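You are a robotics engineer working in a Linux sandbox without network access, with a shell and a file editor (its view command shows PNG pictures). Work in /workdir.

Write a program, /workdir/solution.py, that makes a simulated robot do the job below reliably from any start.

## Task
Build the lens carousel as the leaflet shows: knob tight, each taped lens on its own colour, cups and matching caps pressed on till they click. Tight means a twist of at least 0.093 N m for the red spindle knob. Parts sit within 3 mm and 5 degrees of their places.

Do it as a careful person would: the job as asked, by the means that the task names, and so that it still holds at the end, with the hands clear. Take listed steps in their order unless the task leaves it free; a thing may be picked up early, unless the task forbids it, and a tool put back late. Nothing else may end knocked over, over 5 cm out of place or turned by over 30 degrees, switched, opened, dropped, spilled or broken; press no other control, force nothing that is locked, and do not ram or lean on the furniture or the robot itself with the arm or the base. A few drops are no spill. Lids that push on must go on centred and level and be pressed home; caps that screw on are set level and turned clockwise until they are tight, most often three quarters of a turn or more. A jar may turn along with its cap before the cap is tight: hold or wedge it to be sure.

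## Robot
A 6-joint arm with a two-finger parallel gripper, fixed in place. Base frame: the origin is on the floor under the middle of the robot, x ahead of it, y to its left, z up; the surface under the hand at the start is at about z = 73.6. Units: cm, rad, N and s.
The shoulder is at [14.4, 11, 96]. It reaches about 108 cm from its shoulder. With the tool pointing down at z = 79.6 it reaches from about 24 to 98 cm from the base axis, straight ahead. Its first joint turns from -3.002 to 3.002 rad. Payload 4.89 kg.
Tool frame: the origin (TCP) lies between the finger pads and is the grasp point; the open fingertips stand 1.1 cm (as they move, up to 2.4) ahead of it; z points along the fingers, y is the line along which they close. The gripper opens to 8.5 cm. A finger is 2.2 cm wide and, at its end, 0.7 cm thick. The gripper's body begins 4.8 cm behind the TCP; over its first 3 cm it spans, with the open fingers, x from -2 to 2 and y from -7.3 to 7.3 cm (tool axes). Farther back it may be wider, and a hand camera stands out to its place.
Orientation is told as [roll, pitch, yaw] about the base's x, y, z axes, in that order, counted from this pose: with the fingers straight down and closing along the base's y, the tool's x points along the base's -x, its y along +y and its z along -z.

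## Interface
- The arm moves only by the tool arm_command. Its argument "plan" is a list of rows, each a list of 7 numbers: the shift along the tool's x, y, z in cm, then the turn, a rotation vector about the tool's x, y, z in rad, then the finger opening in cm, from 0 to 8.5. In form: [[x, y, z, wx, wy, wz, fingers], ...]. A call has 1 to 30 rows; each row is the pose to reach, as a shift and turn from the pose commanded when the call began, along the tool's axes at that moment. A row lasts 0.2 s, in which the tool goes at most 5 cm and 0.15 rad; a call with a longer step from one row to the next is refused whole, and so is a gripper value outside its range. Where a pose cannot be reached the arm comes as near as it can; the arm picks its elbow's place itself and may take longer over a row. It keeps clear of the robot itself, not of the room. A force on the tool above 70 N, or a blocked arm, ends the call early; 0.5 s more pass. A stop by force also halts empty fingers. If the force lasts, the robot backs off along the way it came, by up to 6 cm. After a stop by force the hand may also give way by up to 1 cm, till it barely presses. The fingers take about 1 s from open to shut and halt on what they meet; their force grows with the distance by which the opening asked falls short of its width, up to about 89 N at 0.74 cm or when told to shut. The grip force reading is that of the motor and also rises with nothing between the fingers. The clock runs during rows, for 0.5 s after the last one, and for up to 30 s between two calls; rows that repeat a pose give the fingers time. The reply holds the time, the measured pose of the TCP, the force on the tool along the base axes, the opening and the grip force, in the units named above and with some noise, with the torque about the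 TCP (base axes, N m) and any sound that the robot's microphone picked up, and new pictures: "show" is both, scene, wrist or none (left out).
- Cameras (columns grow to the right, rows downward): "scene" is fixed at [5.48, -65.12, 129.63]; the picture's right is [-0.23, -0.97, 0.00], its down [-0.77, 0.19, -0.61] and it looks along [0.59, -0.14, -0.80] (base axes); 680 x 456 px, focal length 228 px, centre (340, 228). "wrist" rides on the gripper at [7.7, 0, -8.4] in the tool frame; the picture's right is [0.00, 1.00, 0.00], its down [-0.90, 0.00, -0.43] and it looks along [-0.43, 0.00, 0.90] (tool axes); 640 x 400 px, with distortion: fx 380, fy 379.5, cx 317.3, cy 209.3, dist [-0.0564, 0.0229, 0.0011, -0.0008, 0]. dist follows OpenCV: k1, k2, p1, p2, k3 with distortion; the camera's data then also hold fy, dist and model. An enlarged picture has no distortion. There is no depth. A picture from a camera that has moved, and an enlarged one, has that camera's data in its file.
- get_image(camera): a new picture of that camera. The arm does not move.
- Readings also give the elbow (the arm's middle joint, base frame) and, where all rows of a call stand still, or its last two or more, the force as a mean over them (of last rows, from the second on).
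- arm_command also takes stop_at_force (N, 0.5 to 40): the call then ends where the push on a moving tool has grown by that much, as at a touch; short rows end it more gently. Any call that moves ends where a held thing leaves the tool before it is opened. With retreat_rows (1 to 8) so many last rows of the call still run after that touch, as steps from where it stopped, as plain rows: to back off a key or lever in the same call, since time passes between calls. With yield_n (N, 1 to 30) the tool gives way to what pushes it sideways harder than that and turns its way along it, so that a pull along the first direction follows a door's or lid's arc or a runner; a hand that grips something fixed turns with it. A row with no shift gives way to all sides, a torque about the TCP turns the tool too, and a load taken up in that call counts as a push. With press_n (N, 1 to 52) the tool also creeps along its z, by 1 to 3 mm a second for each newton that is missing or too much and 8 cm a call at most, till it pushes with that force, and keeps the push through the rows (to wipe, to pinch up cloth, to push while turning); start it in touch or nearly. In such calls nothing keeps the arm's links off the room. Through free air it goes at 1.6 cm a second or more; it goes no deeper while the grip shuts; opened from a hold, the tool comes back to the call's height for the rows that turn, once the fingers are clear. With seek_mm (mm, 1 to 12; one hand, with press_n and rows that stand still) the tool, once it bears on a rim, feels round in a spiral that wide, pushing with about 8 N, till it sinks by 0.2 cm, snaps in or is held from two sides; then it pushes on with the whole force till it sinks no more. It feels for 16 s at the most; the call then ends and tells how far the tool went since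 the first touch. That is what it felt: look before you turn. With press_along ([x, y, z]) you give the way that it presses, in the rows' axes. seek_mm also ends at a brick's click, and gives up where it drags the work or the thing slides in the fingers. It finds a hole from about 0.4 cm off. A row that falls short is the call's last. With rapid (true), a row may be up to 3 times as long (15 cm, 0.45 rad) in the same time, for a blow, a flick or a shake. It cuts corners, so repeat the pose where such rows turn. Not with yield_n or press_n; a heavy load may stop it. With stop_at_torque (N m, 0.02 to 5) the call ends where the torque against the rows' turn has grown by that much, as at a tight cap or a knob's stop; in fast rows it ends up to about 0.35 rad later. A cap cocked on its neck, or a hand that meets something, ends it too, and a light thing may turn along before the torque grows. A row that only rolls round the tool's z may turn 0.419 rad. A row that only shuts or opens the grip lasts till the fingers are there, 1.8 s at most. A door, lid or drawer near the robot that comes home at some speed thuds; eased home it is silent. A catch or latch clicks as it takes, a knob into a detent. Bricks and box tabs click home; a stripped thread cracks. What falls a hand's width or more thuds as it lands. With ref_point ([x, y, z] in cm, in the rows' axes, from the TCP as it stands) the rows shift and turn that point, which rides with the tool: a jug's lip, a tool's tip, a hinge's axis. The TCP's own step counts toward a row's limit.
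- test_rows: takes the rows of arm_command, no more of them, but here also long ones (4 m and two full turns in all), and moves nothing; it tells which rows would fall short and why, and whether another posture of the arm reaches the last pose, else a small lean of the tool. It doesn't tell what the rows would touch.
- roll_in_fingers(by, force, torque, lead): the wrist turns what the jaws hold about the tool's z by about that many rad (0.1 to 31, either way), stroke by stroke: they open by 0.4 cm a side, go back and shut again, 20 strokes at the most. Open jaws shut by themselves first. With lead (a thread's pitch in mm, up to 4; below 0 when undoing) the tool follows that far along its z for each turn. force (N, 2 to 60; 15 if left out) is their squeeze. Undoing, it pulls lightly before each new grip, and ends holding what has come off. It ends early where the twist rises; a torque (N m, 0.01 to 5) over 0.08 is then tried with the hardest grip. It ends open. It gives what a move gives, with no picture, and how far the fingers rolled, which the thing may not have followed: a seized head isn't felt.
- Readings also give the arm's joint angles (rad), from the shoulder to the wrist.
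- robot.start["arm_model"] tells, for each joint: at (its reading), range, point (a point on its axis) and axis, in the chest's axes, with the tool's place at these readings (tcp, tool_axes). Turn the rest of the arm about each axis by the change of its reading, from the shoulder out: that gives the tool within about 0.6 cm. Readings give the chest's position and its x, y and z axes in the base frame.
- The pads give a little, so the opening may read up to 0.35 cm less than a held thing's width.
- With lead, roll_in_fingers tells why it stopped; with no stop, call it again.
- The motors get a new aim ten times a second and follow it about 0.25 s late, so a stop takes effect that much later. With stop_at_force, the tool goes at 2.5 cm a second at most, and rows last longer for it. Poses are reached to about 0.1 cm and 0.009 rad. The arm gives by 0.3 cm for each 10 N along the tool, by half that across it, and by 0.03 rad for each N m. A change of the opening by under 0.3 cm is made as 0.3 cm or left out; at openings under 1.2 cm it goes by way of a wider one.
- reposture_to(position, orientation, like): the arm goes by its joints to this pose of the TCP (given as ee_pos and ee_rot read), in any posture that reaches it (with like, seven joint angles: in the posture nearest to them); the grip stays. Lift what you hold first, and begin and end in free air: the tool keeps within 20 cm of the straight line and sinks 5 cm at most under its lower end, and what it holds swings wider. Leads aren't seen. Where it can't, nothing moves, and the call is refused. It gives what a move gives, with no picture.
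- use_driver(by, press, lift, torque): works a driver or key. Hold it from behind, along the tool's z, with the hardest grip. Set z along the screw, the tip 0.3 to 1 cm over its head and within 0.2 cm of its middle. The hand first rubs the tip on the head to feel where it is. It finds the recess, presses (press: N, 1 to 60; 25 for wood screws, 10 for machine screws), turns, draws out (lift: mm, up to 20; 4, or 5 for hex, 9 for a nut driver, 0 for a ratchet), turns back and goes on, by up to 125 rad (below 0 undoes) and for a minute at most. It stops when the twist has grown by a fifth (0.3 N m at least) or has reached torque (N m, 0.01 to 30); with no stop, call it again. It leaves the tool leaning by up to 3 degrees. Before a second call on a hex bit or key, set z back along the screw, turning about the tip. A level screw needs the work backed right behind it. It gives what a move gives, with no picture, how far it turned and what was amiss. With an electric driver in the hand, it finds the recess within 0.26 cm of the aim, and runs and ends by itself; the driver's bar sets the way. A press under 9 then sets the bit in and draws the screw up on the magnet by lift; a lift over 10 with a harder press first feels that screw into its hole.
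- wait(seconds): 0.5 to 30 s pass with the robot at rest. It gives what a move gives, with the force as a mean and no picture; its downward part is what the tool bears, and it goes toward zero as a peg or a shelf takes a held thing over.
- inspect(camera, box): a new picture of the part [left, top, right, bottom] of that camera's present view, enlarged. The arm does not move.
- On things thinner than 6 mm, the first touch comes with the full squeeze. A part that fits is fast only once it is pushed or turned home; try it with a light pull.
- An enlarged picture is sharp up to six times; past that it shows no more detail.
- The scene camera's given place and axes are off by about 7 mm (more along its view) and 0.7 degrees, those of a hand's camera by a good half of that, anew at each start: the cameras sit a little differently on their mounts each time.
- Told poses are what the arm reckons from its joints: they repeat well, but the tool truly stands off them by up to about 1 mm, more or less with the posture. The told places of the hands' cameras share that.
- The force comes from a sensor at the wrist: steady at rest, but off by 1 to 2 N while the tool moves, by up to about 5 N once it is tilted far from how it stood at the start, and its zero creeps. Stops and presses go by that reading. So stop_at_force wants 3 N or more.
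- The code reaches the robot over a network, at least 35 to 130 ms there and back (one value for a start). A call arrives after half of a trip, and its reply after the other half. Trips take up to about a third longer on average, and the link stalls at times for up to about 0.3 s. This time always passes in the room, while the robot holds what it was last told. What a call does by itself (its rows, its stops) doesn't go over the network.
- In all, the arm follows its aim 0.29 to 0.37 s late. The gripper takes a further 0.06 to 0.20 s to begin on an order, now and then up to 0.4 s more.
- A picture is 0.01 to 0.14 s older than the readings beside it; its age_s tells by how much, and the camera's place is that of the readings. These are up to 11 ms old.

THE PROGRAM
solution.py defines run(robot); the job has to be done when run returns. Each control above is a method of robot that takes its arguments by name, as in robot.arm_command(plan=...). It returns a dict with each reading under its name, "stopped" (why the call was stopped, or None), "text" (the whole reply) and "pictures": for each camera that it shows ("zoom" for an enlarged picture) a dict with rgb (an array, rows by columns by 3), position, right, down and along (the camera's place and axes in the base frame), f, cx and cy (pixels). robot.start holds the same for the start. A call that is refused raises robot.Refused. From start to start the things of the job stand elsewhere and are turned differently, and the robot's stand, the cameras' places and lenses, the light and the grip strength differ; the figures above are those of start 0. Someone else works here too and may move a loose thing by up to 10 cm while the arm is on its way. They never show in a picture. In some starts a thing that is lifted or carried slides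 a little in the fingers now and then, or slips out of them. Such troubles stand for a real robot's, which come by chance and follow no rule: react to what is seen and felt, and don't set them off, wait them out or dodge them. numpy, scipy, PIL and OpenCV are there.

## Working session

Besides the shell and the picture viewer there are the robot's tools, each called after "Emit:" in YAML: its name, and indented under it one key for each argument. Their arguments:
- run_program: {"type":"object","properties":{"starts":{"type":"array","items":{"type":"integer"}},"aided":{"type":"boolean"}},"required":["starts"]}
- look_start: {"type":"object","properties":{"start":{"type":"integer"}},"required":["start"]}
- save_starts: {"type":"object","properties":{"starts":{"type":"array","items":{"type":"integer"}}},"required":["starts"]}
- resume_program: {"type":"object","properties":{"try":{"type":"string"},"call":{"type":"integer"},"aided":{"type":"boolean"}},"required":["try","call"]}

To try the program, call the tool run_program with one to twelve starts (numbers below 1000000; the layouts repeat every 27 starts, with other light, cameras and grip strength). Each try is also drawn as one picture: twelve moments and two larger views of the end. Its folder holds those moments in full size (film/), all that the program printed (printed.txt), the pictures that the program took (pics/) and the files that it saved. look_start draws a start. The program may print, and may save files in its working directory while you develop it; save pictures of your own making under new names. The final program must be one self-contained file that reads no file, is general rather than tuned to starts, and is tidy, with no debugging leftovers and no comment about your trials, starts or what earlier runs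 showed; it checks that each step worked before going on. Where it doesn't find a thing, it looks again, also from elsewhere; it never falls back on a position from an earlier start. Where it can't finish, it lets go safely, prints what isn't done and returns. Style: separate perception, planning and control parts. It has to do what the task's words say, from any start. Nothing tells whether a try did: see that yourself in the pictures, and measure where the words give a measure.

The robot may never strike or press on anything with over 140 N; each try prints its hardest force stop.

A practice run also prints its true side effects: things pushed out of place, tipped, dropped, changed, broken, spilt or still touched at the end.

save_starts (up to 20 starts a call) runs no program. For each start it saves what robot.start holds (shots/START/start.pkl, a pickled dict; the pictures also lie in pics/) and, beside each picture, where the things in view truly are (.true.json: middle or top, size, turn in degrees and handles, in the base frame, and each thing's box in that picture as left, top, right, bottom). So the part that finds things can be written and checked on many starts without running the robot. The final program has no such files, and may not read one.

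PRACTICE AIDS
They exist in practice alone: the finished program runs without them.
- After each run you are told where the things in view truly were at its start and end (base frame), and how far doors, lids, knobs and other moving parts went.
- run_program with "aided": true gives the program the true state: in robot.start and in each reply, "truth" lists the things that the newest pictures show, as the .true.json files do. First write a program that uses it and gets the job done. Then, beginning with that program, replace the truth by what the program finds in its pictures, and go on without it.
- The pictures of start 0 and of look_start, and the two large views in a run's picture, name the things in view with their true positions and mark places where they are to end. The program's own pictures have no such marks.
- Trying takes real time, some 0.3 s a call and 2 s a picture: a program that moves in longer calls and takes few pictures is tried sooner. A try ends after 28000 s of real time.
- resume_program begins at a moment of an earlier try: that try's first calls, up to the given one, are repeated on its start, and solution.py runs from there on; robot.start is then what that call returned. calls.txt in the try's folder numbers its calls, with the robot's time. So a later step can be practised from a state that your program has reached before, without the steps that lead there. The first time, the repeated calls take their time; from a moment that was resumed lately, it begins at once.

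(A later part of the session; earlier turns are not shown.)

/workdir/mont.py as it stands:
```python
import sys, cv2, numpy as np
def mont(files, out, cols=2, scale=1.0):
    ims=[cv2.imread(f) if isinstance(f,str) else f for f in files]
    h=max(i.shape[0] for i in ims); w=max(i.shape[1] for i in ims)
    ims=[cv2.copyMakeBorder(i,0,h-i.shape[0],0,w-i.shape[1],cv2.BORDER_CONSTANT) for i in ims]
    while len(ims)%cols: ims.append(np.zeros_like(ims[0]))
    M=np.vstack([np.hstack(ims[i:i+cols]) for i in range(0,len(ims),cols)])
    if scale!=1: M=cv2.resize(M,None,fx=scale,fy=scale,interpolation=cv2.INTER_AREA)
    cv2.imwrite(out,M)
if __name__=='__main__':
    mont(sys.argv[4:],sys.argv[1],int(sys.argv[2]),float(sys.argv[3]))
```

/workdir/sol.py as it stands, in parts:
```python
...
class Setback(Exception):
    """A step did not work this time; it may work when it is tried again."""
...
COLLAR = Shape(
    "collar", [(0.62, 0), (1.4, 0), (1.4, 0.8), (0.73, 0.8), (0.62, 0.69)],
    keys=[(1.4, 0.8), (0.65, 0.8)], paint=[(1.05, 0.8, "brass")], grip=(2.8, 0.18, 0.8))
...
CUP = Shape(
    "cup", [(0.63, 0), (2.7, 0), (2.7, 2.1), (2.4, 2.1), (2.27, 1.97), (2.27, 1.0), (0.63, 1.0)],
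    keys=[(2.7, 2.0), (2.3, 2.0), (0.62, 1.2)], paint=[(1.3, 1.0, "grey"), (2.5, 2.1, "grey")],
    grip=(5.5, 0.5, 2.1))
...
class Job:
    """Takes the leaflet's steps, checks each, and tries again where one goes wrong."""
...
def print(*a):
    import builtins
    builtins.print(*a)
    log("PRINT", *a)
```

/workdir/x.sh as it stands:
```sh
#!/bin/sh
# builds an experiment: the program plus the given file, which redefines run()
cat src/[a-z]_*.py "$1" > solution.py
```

View /workdir/runs/033_start22/film.png

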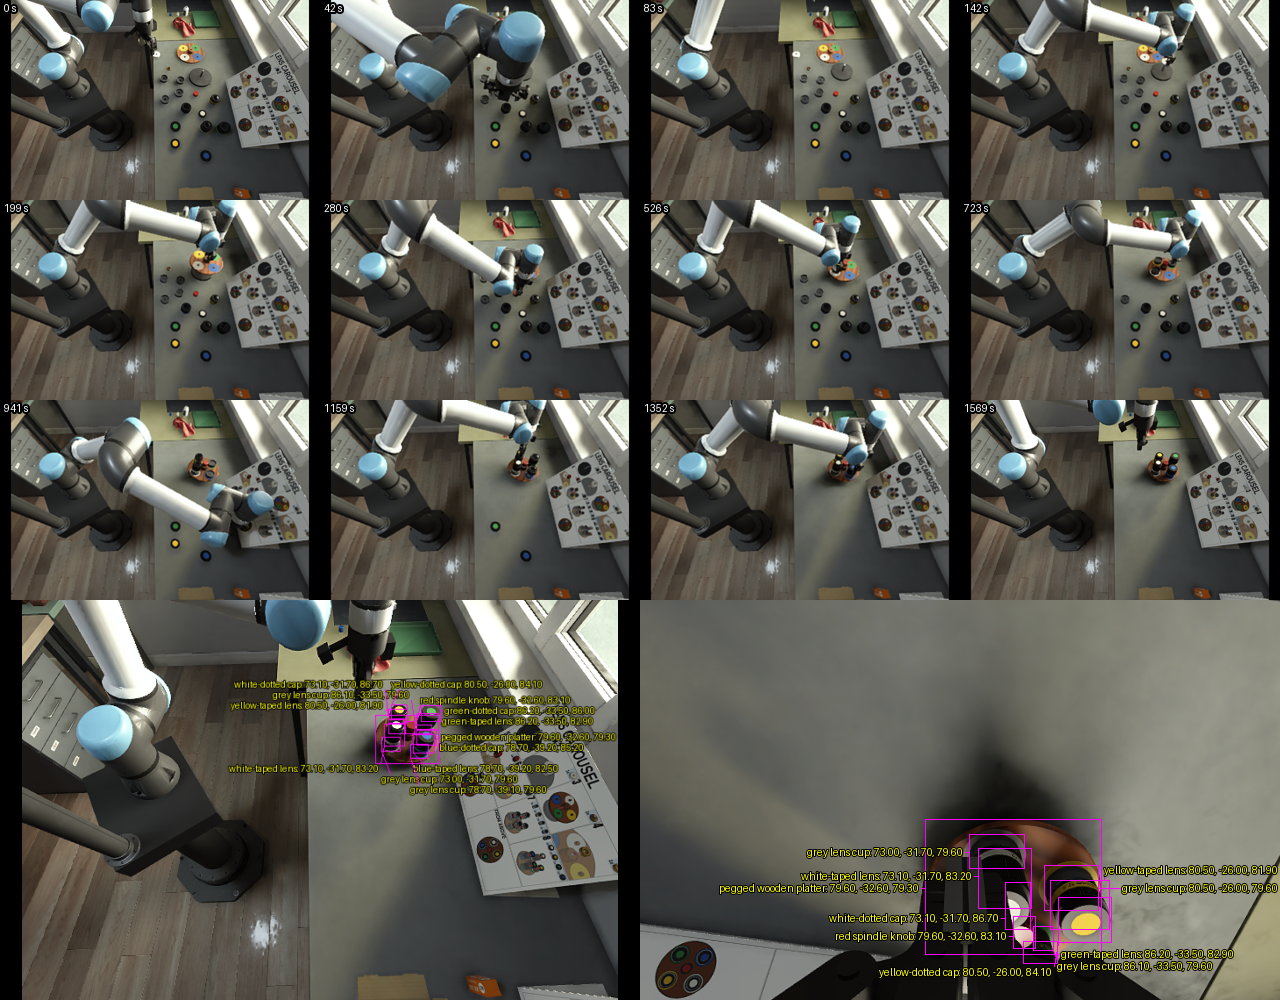

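Emit:
run_program:
  starts: [23,21,25]

```text
start 23: the program ran to its end; ended at 1439 s after 863 calls; force stops 0; side effects: none; picture: runs/039_start23/film.png
truly, at the start (base frame, cm): iron carousel foot middle [79.6, -54.4, 78.2], turned -38.0 degrees; nylon glide ring middle [77.6, -23.4, 74.6], turned -128.0 degrees; pegged wooden platter middle [91.0, -32.9, 75.9], turned -129.0 degrees; brass collar middle [59.8, -38.2, 74.4], turned -84.0 degrees; green-taped lens middle [46.9, -60.6, 77.3], turned -152.0 degrees; yellow-taped lens middle [46.8, -74.6, 76.3], turned 36.0 degrees; white-taped lens middle [54.4, -49.8, 77.6], turned 82.0 degrees; red spindle knob middle [71.7, -27.3, 75.0], turned -68.0 degrees; grey lens cup middle [64.5, -29.3, 75.0], turned 44.0 degrees; blue-dotted cap middle [68.7, -71.7, 74.6], turned -105.0 degrees; grey lens cup middle [70.8, -40.9, 75.0], turned -51.0 degrees; green-dotted cap middle [61.1, -60.6, 74.6], turned 160.0 degrees; grey lens cup middle [65.1, -48.2, 75.0], turned 153.0 degrees; yellow-dotted cap middle [54.5, -70.3, 74.6], turned 178.0 degrees; grey lens cup middle [40.8, -51.8, 75.0], turned 180.0 degrees; white-dotted cap middle [32.5, -67.4, 74.6], turned -33.0 degrees
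truly, at the end (base frame, cm): pegged wooden platter middle [77.0, -52.7, 78.7], turned 179.0 degrees; brass collar middle [77.0, -52.7, 81.0], turned -123.0 degrees; blue-taped lens middle [81.7, -48.1, 81.9], turned 99.0 degrees; green-taped lens middle [72.4, -47.9, 82.3], turned -134.0 degrees; yellow-taped lens middle [72.2, -57.3, 81.4], turned 110.0 degrees; white-taped lens middle [81.5, -57.4, 82.7], turned 97.0 degrees; red spindle knob middle [77.0, -52.7, 82.5], turned -119.0 degrees; grey lens cup middle [72.4, -47.9, 79.1], turned 32.0 degrees; blue-dotted cap middle [81.7, -48.1, 84.6], turned -98.0 degrees; grey lens cup middle [72.3, -57.3, 79.1], turned -107.0 degrees; green-dotted cap middle [72.4, -47.9, 85.4], turned 170.0 degrees; grey lens cup middle [81.6, -57.4, 79.1], turned 154.0 degrees; yellow-dotted cap middle [72.2, -57.3, 83.5], turned 155.0 degrees; grey lens cup middle [81.8, -48.1, 79.1], turned -112.0 degrees; white-dotted cap middle [81.5, -57.4, 86.1], turned 7.0 degrees
The carousel is built.

start 21: the program ran to its end; ended at 1569 s after 927 calls; force stops 0; side effects: none; picture: runs/039_start21/film.png
truly, at the start (base frame, cm): iron carousel foot middle [70.3, -42.2, 77.3], turned 128.0 degrees; nylon glide ring middle [80.5, -6.1, 73.7], turned 105.0 degrees; pegged wooden platter middle [93.9, -23.0, 75.0], turned 129.0 degrees; brass collar middle [90.9, -1.6, 73.5], turned 134.0 degrees; blue-taped lens middle [89.0, -51.6, 76.0], turned -84.0 degrees; green-taped lens middle [54.5, -59.3, 76.4], turned 29.0 degrees; yellow-taped lens middle [47.4, -51.3, 75.5], turned 100.0 degrees; white-taped lens middle [56.3, -80.8, 76.8], turned -156.0 degrees; red spindle knob middle [76.1, -19.0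, 74.1], turned -145.0 degrees; grey lens cup middle [67.8, -22.2, 74.2], turned 90.0 degrees; blue-dotted cap middle [67.4, -77.4, 73.7], turned -4.0 degrees; grey lens cup middle [55.7, -28.2, 74.2], turned 140.0 degrees; green-dotted cap middle [40.3, -61.3, 73.7], turned 123.0 degrees; grey lens cup middle [53.0, -40.6, 74.2], turned 56.0 degrees; yellow-dotted cap middle [64.3, -60.1, 73.7], turned 166.0 degrees; grey lens cup middle [47.0, -71.3, 74.2], turned -116.0 degrees
truly, at the end (base frame, cm): iron carousel foot middle [70.3, -42.2, 77.3], turned 124.0 degrees; pegged wooden platter middle [70.3, -42.2, 77.8], turned 106.0 degrees; blue-taped lens middle [76.1, -45.4, 81.0], turned -121.0 degrees; green-taped lens middle [73.5, -36.5, 81.4], turned 15.0 degrees; yellow-taped lens middle [64.5, -39.0, 80.5], turned 118.0 degrees; white-taped lens middle [67.1, -48.0, 81.8], turned -155.0 degrees; red spindle knob middle [70.3, -42.2, 81.6], turned -166.0 degrees; grey lens cup middle [73.5, -36.4, 78.2], turned 46.0 degrees; blue-dotted cap middle [76.1, -45.4, 83.7], turned 8.0 degrees; grey lens cup middle [64.5, -39.0, 78.2], turned 144.0 degrees; green-dotted cap middle [73.5, -36.5, 84.5], turned 156.0 degrees; grey lens cup middle [67.1, -48.0, 78.2], turned 25.0 degrees; yellow-dotted cap middle [64.5, -39.0, 82.6], turned 178.0 degrees; grey lens cup middle [76.1, -45.4, 78.2], turned -89.0 degrees; white-dotted cap middle [67.1, -48.0, 85.2], turned 124.0 degrees
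Trying again: the white-taped lens sits badly in the fingers.
Trying again: the white-taped lens sits badly in the fingers.
The carousel is built.

start 25: the program ran to its end; ended at 1451 s after 816 calls; force stops 0; side effects: none; picture: runs/039_start25/film.png
truly, at the start (base frame, cm): iron carousel foot middle [67.2, -47.8, 78.4], turned 141.0 degrees; nylon glide ring middle [71.7, -17.3, 74.8], turned 24.0 degrees; pegged wooden platter middle [91.3, -41.9, 76.1], turned -134.0 degrees; brass collar middle [43.6, -36.3, 74.6], turned -36.0 degrees; blue-taped lens middle [57.2, -61.8, 77.1], turned -153.0 degrees; green-taped lens middle [32.8, -83.3, 77.5], turned 64.0 degrees; yellow-taped lens middle [60.2, -71.6, 76.6], turned -165.0 degrees; white-taped lens middle [42.8, -67.8, 77.9], turned -152.0 degrees; red spindle knob middle [82.3, -28.1, 75.2], turned 160.0 degrees; grey lens cup middle [74.5, -31.0, 75.3], turned -40.0 degrees; blue-dotted cap middle [70.0, -69.5, 74.8], turned -84.0 degrees; grey lens cup middle [49.1, -57.1, 75.3], turned 53.0 degrees; green-dotted cap middle [32.7, -65.3, 74.8], turned -109.0 degrees; grey lens cup middle [50.4, -41.1, 75.3], turned 39.0 degrees; yellow-dotted cap middle [28.2, -75.6, 74.8], turned 144.0 degrees; grey lens cup middle [41.3, -47.0, 75.3], turned -65.0 degrees
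truly, at the end (base frame, cm): pegged wooden platter middle [67.2, -47.8, 78.9], turned -155.0 degrees; brass collar middle [67.2, -47.8, 81.2], turned -31.0 degrees; blue-taped lens middle [69.5, -41.5, 82.1], turned 161.0 degrees; green-taped lens middle [61.0, -45.6, 82.5], turned 96.0 degrees; yellow-taped lens middle [64.9, -54.1, 81.6], turned 152.0 degrees; white-taped lens middle [73.5, -50.1, 82.9], turned -127.0 degrees; red spindle knob middle [67.2, -47.8, 82.7], turned 132.0 degrees; grey lens cup middle [65.0, -54.0, 79.3], turned -78.0 degrees; blue-dotted cap middle [69.5, -41.5, 84.9], turned -33.0 degrees; grey lens cup middle [61.0, -45.6, 79.3], turned 65.0 degrees; green-dotted cap middle [61.0, -45.6, 85.7], turned -81.0 degrees; grey lens cup middle [73.4, -50.1, 79.3], turned 45.0 degrees; yellow-dotted cap middle [64.9, -54.1, 83.8], turned 165.0 degrees; grey lens cup middle [69.5, -41.6, 79.3], turned -71.0 degrees; white-dotted cap middle [73.5, -50.1, 86.4], turned -81.0 degrees
Trying again: the glide ring is not where it was.
The carousel is built.
```

```bash
cd /workdir && grep -n -B6 -A6 "^slid" runs/039_start23/log.txt | cut -c1-170; grep -c SHORT runs/039_start*/log.txt; grep -n -B12 -A14 "PRINT Trying" runs/039_start21/log.txt | cut -c1-170
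```

```text
19-  same/slid 0.63 0.63 [0.02 0.00 -0.02] 0.00
20-hold [0.00 -0.04 -0.00] 0.01 0.63 5.41 @v006
21-carry [72.53 -36.61 78.03] -0.63 0.01 [16.77 -0.68 -0.05]
22-  same/slid 0.60 0.60 [0.03 0.00 -0.03] 0.00
23-hold [-0.03 0.02 -0.01] -0.00 0.60 5.41 @v007
24-fix foot [79.49 -54.41 73.93] [-0.09 0.01 0.00] 0.63 1.00 @v008
25:slid [-2.37 1.79 -0.02] [2.40 -1.40 -0.60] 1.16
26-fix foot [77.16 -52.64 73.93] [0.03 -0.02 0.00] 0.63 1.00 @v009
27-fix glide ring [77.61 -23.40 73.93] [-0.08 0.01 0.00] 0.75 1.00 @v010
28-fix glide ring [77.61 -23.42 73.93] [0.00 -0.02 0.00] 0.68 1.00 @v011
29-grasp [77.58 -23.41 76.28] -0.32 0 [17.32 -0.49 -0.18] False
30-  same/slid 0.74 0.75 [-0.02 -0.00 0.04] 0.00
31-hold [0.03 0.02 0.01] 0.01 0.74 5.51 @v012
runs/039_start21/log.txt:0
runs/039_start23/log.txt:0
runs/039_start25/log.txt:0
127-fix cup [76.18 -45.33 77.08] [-0.00 0.01 0.00] 0.67 1.00 @v061
128-pressed [-0.10 -0.05 -0.19] 0 [-0.91 0.79 46.16] True
129-== fit white-taped lens 929.60 call 523
130-fix cup [67.19 -48.05 77.08] [-0.09 0.09 0.00] 0.67 1.00 @v062
131-fix white-taped lens [56.35 -80.79 73.08] [0.01 0.07 0.00] 0.56 0.95 @v063
132-fix white-taped lens [56.34 -80.80 73.08] [-0.01 -0.01 0.00] 0.61 0.94 @v064
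133-grasp [56.34 -80.74 79.53] -1.01 0.24 [2.88 -1.16 -0.15] False
134-  same/slid 0.58 0.58 [-0.01 0.00 0.01] 0.00
135-hold [0.06 -0.01 -0.00] 0.00 0.58 5.03 @v065
136-carry [67.21 -48.06 86.84] -0.82 0.24 [19.40 -0.84 -0.02]
137-  same/slid 0.04 0.24 [-0.14 0.03 1.88] -0.06
138-hold [0.10 0.10 -0.03] 0.00 0.04 5.07 @v066
139:PRINT Trying again: the white-taped lens sits badly in the fingers.
140-  same/slid 0.04 0.25 [0.84 0.01 1.39] -0.00
141-hold [0.67 -0.09 1.42] -0.00 0.25 5.07 @v067
142:PRINT Trying again: the white-taped lens sits badly in the fingers.
143-  scrutinise 0.53 [[0.53 303.27 1.00] [0.31 32.18 -1.00]]
144-locate white-taped lens 0.52 [70.21 -64.37 76.73] [0.00 0.00 1.00] 0.53 @v068
145-fix cup [67.18 -48.02 77.08] [-0.01 0.04 0.00] 0.65 1.00 @v069
146-fix white-taped lens [70.22 -64.38 73.08] [0.01 -0.01 0.00] 0.61 0.98 @v070
147-fix white-taped lens [70.20 -64.36 73.08] [-0.03 0.03 0.00] 0.65 0.97 @v071
148-grasp [70.19 -64.30 79.51] -0.32 0.08 [3.22 -0.95 -0.63] False
149-  same/slid 0.62 0.62 [-0.01 -0.00 0.00] -0.00
150-hold [0.01 0.03 0.00] -0.00 0.62 5.03 @v072
151-carry [67.15 -48.04 86.81] -0.35 0.08 [15.29 -0.85 -0.50]
152-  same/slid 0.60 0.60 [-0.00 0.00 -0.00] -0.00
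153-hold [-0.04 -0.03 0.00] -0.00 0.60 5.03 @v073
154-down [-0.04 -0.02 0.01] [0.01 0.41 2.61] False
155-fix white-taped lens [67.06 -48.16 78.08] [-0.12 -0.14 0.00] 0.60 0.85 @v074
156-== fit yellow-taped lens 1067.20 call 595
```

```bash
cd /workdir && cat src/f_held.py && python3 mont.py tmp/m.png 3 0.7 runs/039_start21/v065.jpg runs/039_start21/v066.jpg runs/039_start21/v067.jpg
```

```text
def measure_hold(view, hold):
    """How a part really sits in the fingers, and how well that matches the picture."""
    def match(trial, shifts, detail):
        return edge_scores(view, trial.piece(view.tcp, view.tool), shifts @ view.tool.T, detail)[0]

    def polish(rough, spread):
        def scene(change):
            return [(view, rough.slid(change[:3], change[3]).piece(view.tcp, view.tool))]

        change = adjust(scene, np.array(spread))
        exact = rough.slid(change[:3], change[3])
        return exact, match(exact, np.zeros((1, 3)), 0.02)[0]

    level = grid(steps(0.15, 0.05), steps(0.1, 0.05), [0.0]) @ tool_axes(0, hold.lean)
    same = hold.slid(level[match(hold, level, 0.03).argmax()], 0)
    same, same_score = polish(same, [0.1, 0.1, 0.004, 0.002])
    sight = (hold.piece(view.tcp, view.tool).middle - view.eye) @ view.tool
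    sight /= np.linalg.norm(sight)
    shifts = grid(steps(1.5, 0.25), steps(1.5, 0.08)) @ [sight, np.cross(sight, [0, 1, 0])]
    tilts = steps(0.42, 0.06)
    scores = np.array([match(same.slid(0, tilt), shifts, 0.05) for tilt in tilts])
    tilt, shift = np.unravel_index(scores.argmax(), scores.shape)
    slid, slid_score = polish(same.slid(shifts[shift], tilts[tilt]), [0.3, 0.1, 0.3, 0.1])
    log("  same/slid", same_score, slid_score, slid.offset - same.offset, slid.lean - same.lean)
    doubt = 0.1 * np.linalg.norm(slid.offset - same.offset) + 0.25 * abs(slid.lean - same.lean)
    return (slid, slid_score) if slid_score > same_score + doubt + 0.02 else (same, same_score)


def find_discs(view, platter):
    """The places of the platter's four discs, and how well they match the picture."""
    angles = np.arange(0, math.pi / 2, 0.015)[:, None] + all_round(4)
    probe = Piece(DISC[COLOURS[0]], platter.place + PLATTER_DECK * UP)
    shifts = DISC_CIRCLE * heading(angles)
    scores = edge_scores(view, probe, shifts.reshape(-1, 3), 0.07)[0].reshape(-1, 4).mean(1)
    return probe.place + shifts[scores.argmax()], scores.max()


def name_discs(views, places, others):
    """The discs by their colours, from a close-up of each; None where these don't tell."""
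    suits = []
    for view, place in zip(views, places):
        rgb = paint_samples(view, Piece(DISC[COLOURS[0]], place), 3.08, 0.03, others)
        if rgb is None:
            return None
        suits.append([np.log(np.median(rgb, axis=0) + 12) @ TINTS[colour] for colour in COLOURS])

    def merit(order):
        return sum(suits[disc][colour] for colour, disc in enumerate(order))

    orders = [(first - np.arange(4)) % 4 for first in range(4)]
    best, second = sorted(orders, key=merit, reverse=True)[:2]
    log("discs", merit(best), merit(second), view=views[best[1]])
    if merit(best) < merit(second) + 0.1:
        return None
    return {colour: Piece(DISC[colour], places[disc]) for colour, disc in zip(COLOURS, best)}
```

View /workdir/tmp/m.png

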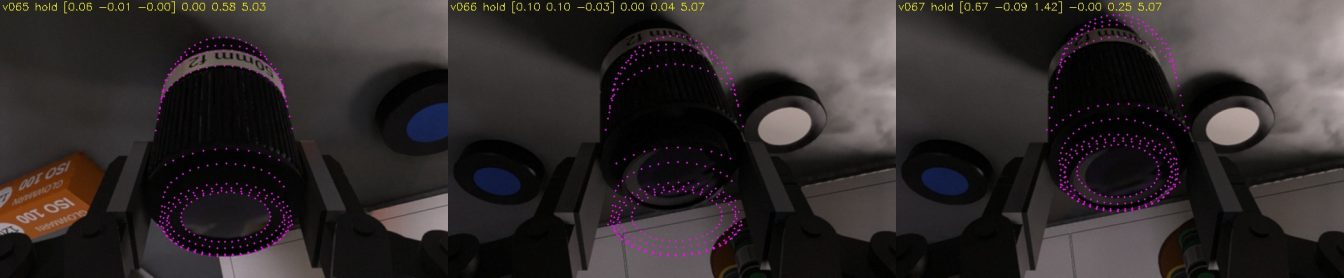

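```bash
cd /workdir && cat > e5.py <<'EOF'


_draw = Job.draw_near
def _late(self):
    if COLLAR not in self.to_do:
        _draw(self)
Job.draw_near = _late
_fit = Job.fit
def _short(self, seat):
    if seat.shape is CUP:
        raise Setback("experiment over")
    return _fit(self, seat)
Job.fit = _short
EOF
sh x.sh e5.py && python3 -c "import solution; print('ok')"
```

```text
ok
```

Emit:
run_program:
  starts: [23]
  aided: true

```text
start 23: the program ran to its end; ended at 605 s after 300 calls; force stops 0; side effects: none; picture: runs/040_start23/film.png
truly, at the start (base frame, cm): iron carousel foot middle [79.6, -54.4, 78.2], turned -38.0 degrees; nylon glide ring middle [77.6, -23.4, 74.6], turned -128.0 degrees; pegged wooden platter middle [91.0, -32.9, 75.9], turned -129.0 degrees; brass collar middle [59.8, -38.2, 74.4], turned -84.0 degrees; green-taped lens middle [46.9, -60.6, 77.3], turned -152.0 degrees; yellow-taped lens middle [46.8, -74.6, 76.3], turned 36.0 degrees; white-taped lens middle [54.4, -49.8, 77.6], turned 82.0 degrees; red spindle knob middle [71.7, -27.3, 75.0], turned -68.0 degrees; grey lens cup middle [64.5, -29.3, 75.0], turned 44.0 degrees; blue-dotted cap middle [68.7, -71.7, 74.6], turned -105.0 degrees; grey lens cup middle [70.8, -40.9, 75.0], turned -51.0 degrees; green-dotted cap middle [61.1, -60.6, 74.6], turned 160.0 degrees; grey lens cup middle [65.1, -48.2, 75.0], turned 153.0 degrees; yellow-dotted cap middle [54.5, -70.3, 74.6], turned 178.0 degrees; grey lens cup middle [40.8, -51.8, 75.0], turned 180.0 degrees; white-dotted cap middle [32.5, -67.4, 74.6], turned -33.0 degrees
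truly, at the end (base frame, cm): pegged wooden platter middle [77.0, -52.6, 78.7], turned -159.0 degrees; brass collar middle [77.0, -52.6, 81.0], turned -122.0 degrees; blue-taped lens middle [50.1, -89.1, 76.9], turned 142.0 degrees; green-taped lens middle [46.9, -60.6, 77.3], turned -152.0 degrees; yellow-taped lens middle [46.8, -74.6, 76.3], turned 36.0 degrees; white-taped lens middle [54.4, -49.8, 77.6], turned 82.0 degrees; red spindle knob middle [77.1, -52.6, 82.5], turned -99.0 degrees; grey lens cup middle [64.5, -29.3, 75.0], turned 44.0 degrees; blue-dotted cap middle [68.7, -71.7, 74.6], turned -105.0 degrees; grey lens cup middle [67.5, -39.1, 75.0], turned -46.0 degrees; green-dotted cap middle [61.1, -60.6, 74.6], turned 160.0 degrees; grey lens cup middle [57.5, -39.1, 75.0], turned 147.0 degrees; yellow-dotted cap middle [54.5, -70.3, 74.6], turned 178.0 degrees; grey lens cup middle [40.8, -51.8, 75.0], turned 180.0 degrees; white-dotted cap middle [32.5, -67.4, 74.6], turned -33.0 degrees
Trying again: the collar is not where it was.
Stopped, as experiment over. Not done: cup, cup, cup, cup, white-taped lens, yellow-taped lens, green-taped lens, blue-taped lens, white-dotted cap, yellow-dotted cap, green-dotted cap, blue-dotted cap.
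```

```bash
cd /workdir && grep -n -B5 -A7 "PRINT Trying" runs/040_start23/log.txt | cut -c1-170; grep -n -A2 "^slid\|^twist" runs/040_start23/log.txt | cut -c1-220; grep "^twist\|^rolled" runs/039_start23/log.txt | cut -c1-220; python3 final.py && cp solution.py final_v4.py && wc -l solution.py && python3 -c "import solution; print('ok')"
```

```text
34-discs 1.53 0.43 @v015
35-== fit collar 208.70 call 151
36-fix platter [79.48 -54.44 76.67] [-0.02 -0.07 0.00] 0.67 1.00 @v016
37-fix collar [59.72 -38.23 73.87] [-0.09 -0.05 0.00] 0.71 1.00 @v017
38-fix collar [60.01 -38.82 73.87] [0.29 -0.59 0.00] 0.00 0.00 @v018
39:PRINT Trying again: the collar is not where it was.
40-  scrutinise 0.63 [[0.63 142.34 1.00] [0.55 88.39 -1.00]]
41-locate collar 0.64 [59.46 -32.40 74.27] [0.00 0.00 1.00] 0.63 @v019
42-fix platter [79.50 -54.46 76.67] [0.03 -0.02 0.00] 0.63 1.00 @v020
43-fix collar [59.47 -32.40 73.87] [0.01 0.00 0.00] 0.71 1.00 @v021
44-fix collar [59.50 -32.40 73.87] [0.02 0.00 0.00] 0.69 1.00 @v022
45-grasp [59.45 -32.41 76.67] 0.24 0.08 [31.85 -0.79 -1.03] False
46-  same/slid 0.62 0.62 [0.02 0.00 -0.02] 0.01
75:slid [-2.33 1.69 0.10] [2.90 -2.20 1.10] 3.91
76-fix collar [77.16 -52.74 80.47] [-0.03 0.01 0.00] 0.62 0.93 @v036
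77-fix knob [71.65 -27.32 73.87] [-0.05 -0.03 0.00] 0.62 1.00 @v037
--
90:twist 0.01 [0.00 0.09 0.21 0.26]
91-fix knob [77.04 -52.66 81.27] [-0.12 0.09 0.00] 0.61 1.00 @v042
92-carousel [[77.03 -52.59 76.67] 0.57] @v043
rolled [77.19 -52.60 84.66] None 18.33 4.73
rolled [77.16 -52.63 84.56] None 15.71 4.73
rolled [77.03 -52.76 84.72] the twist at the wrist rose to the torque asked for 3.67 4.69
twist 0.00 [0.00 0.07 0.08 0.07 0.07 0.07 0.09 0.08 0.07 0.22 0.23 0.21 0.22 0.06 0.22 0.25 0.10 0.25 0.25 0.24 0.20 0.23 0.20 0.22 0.21 0.27]
2235 lines; over 100: 0 over 110: 0 max 100
[]
2234 solution.py
ok
```

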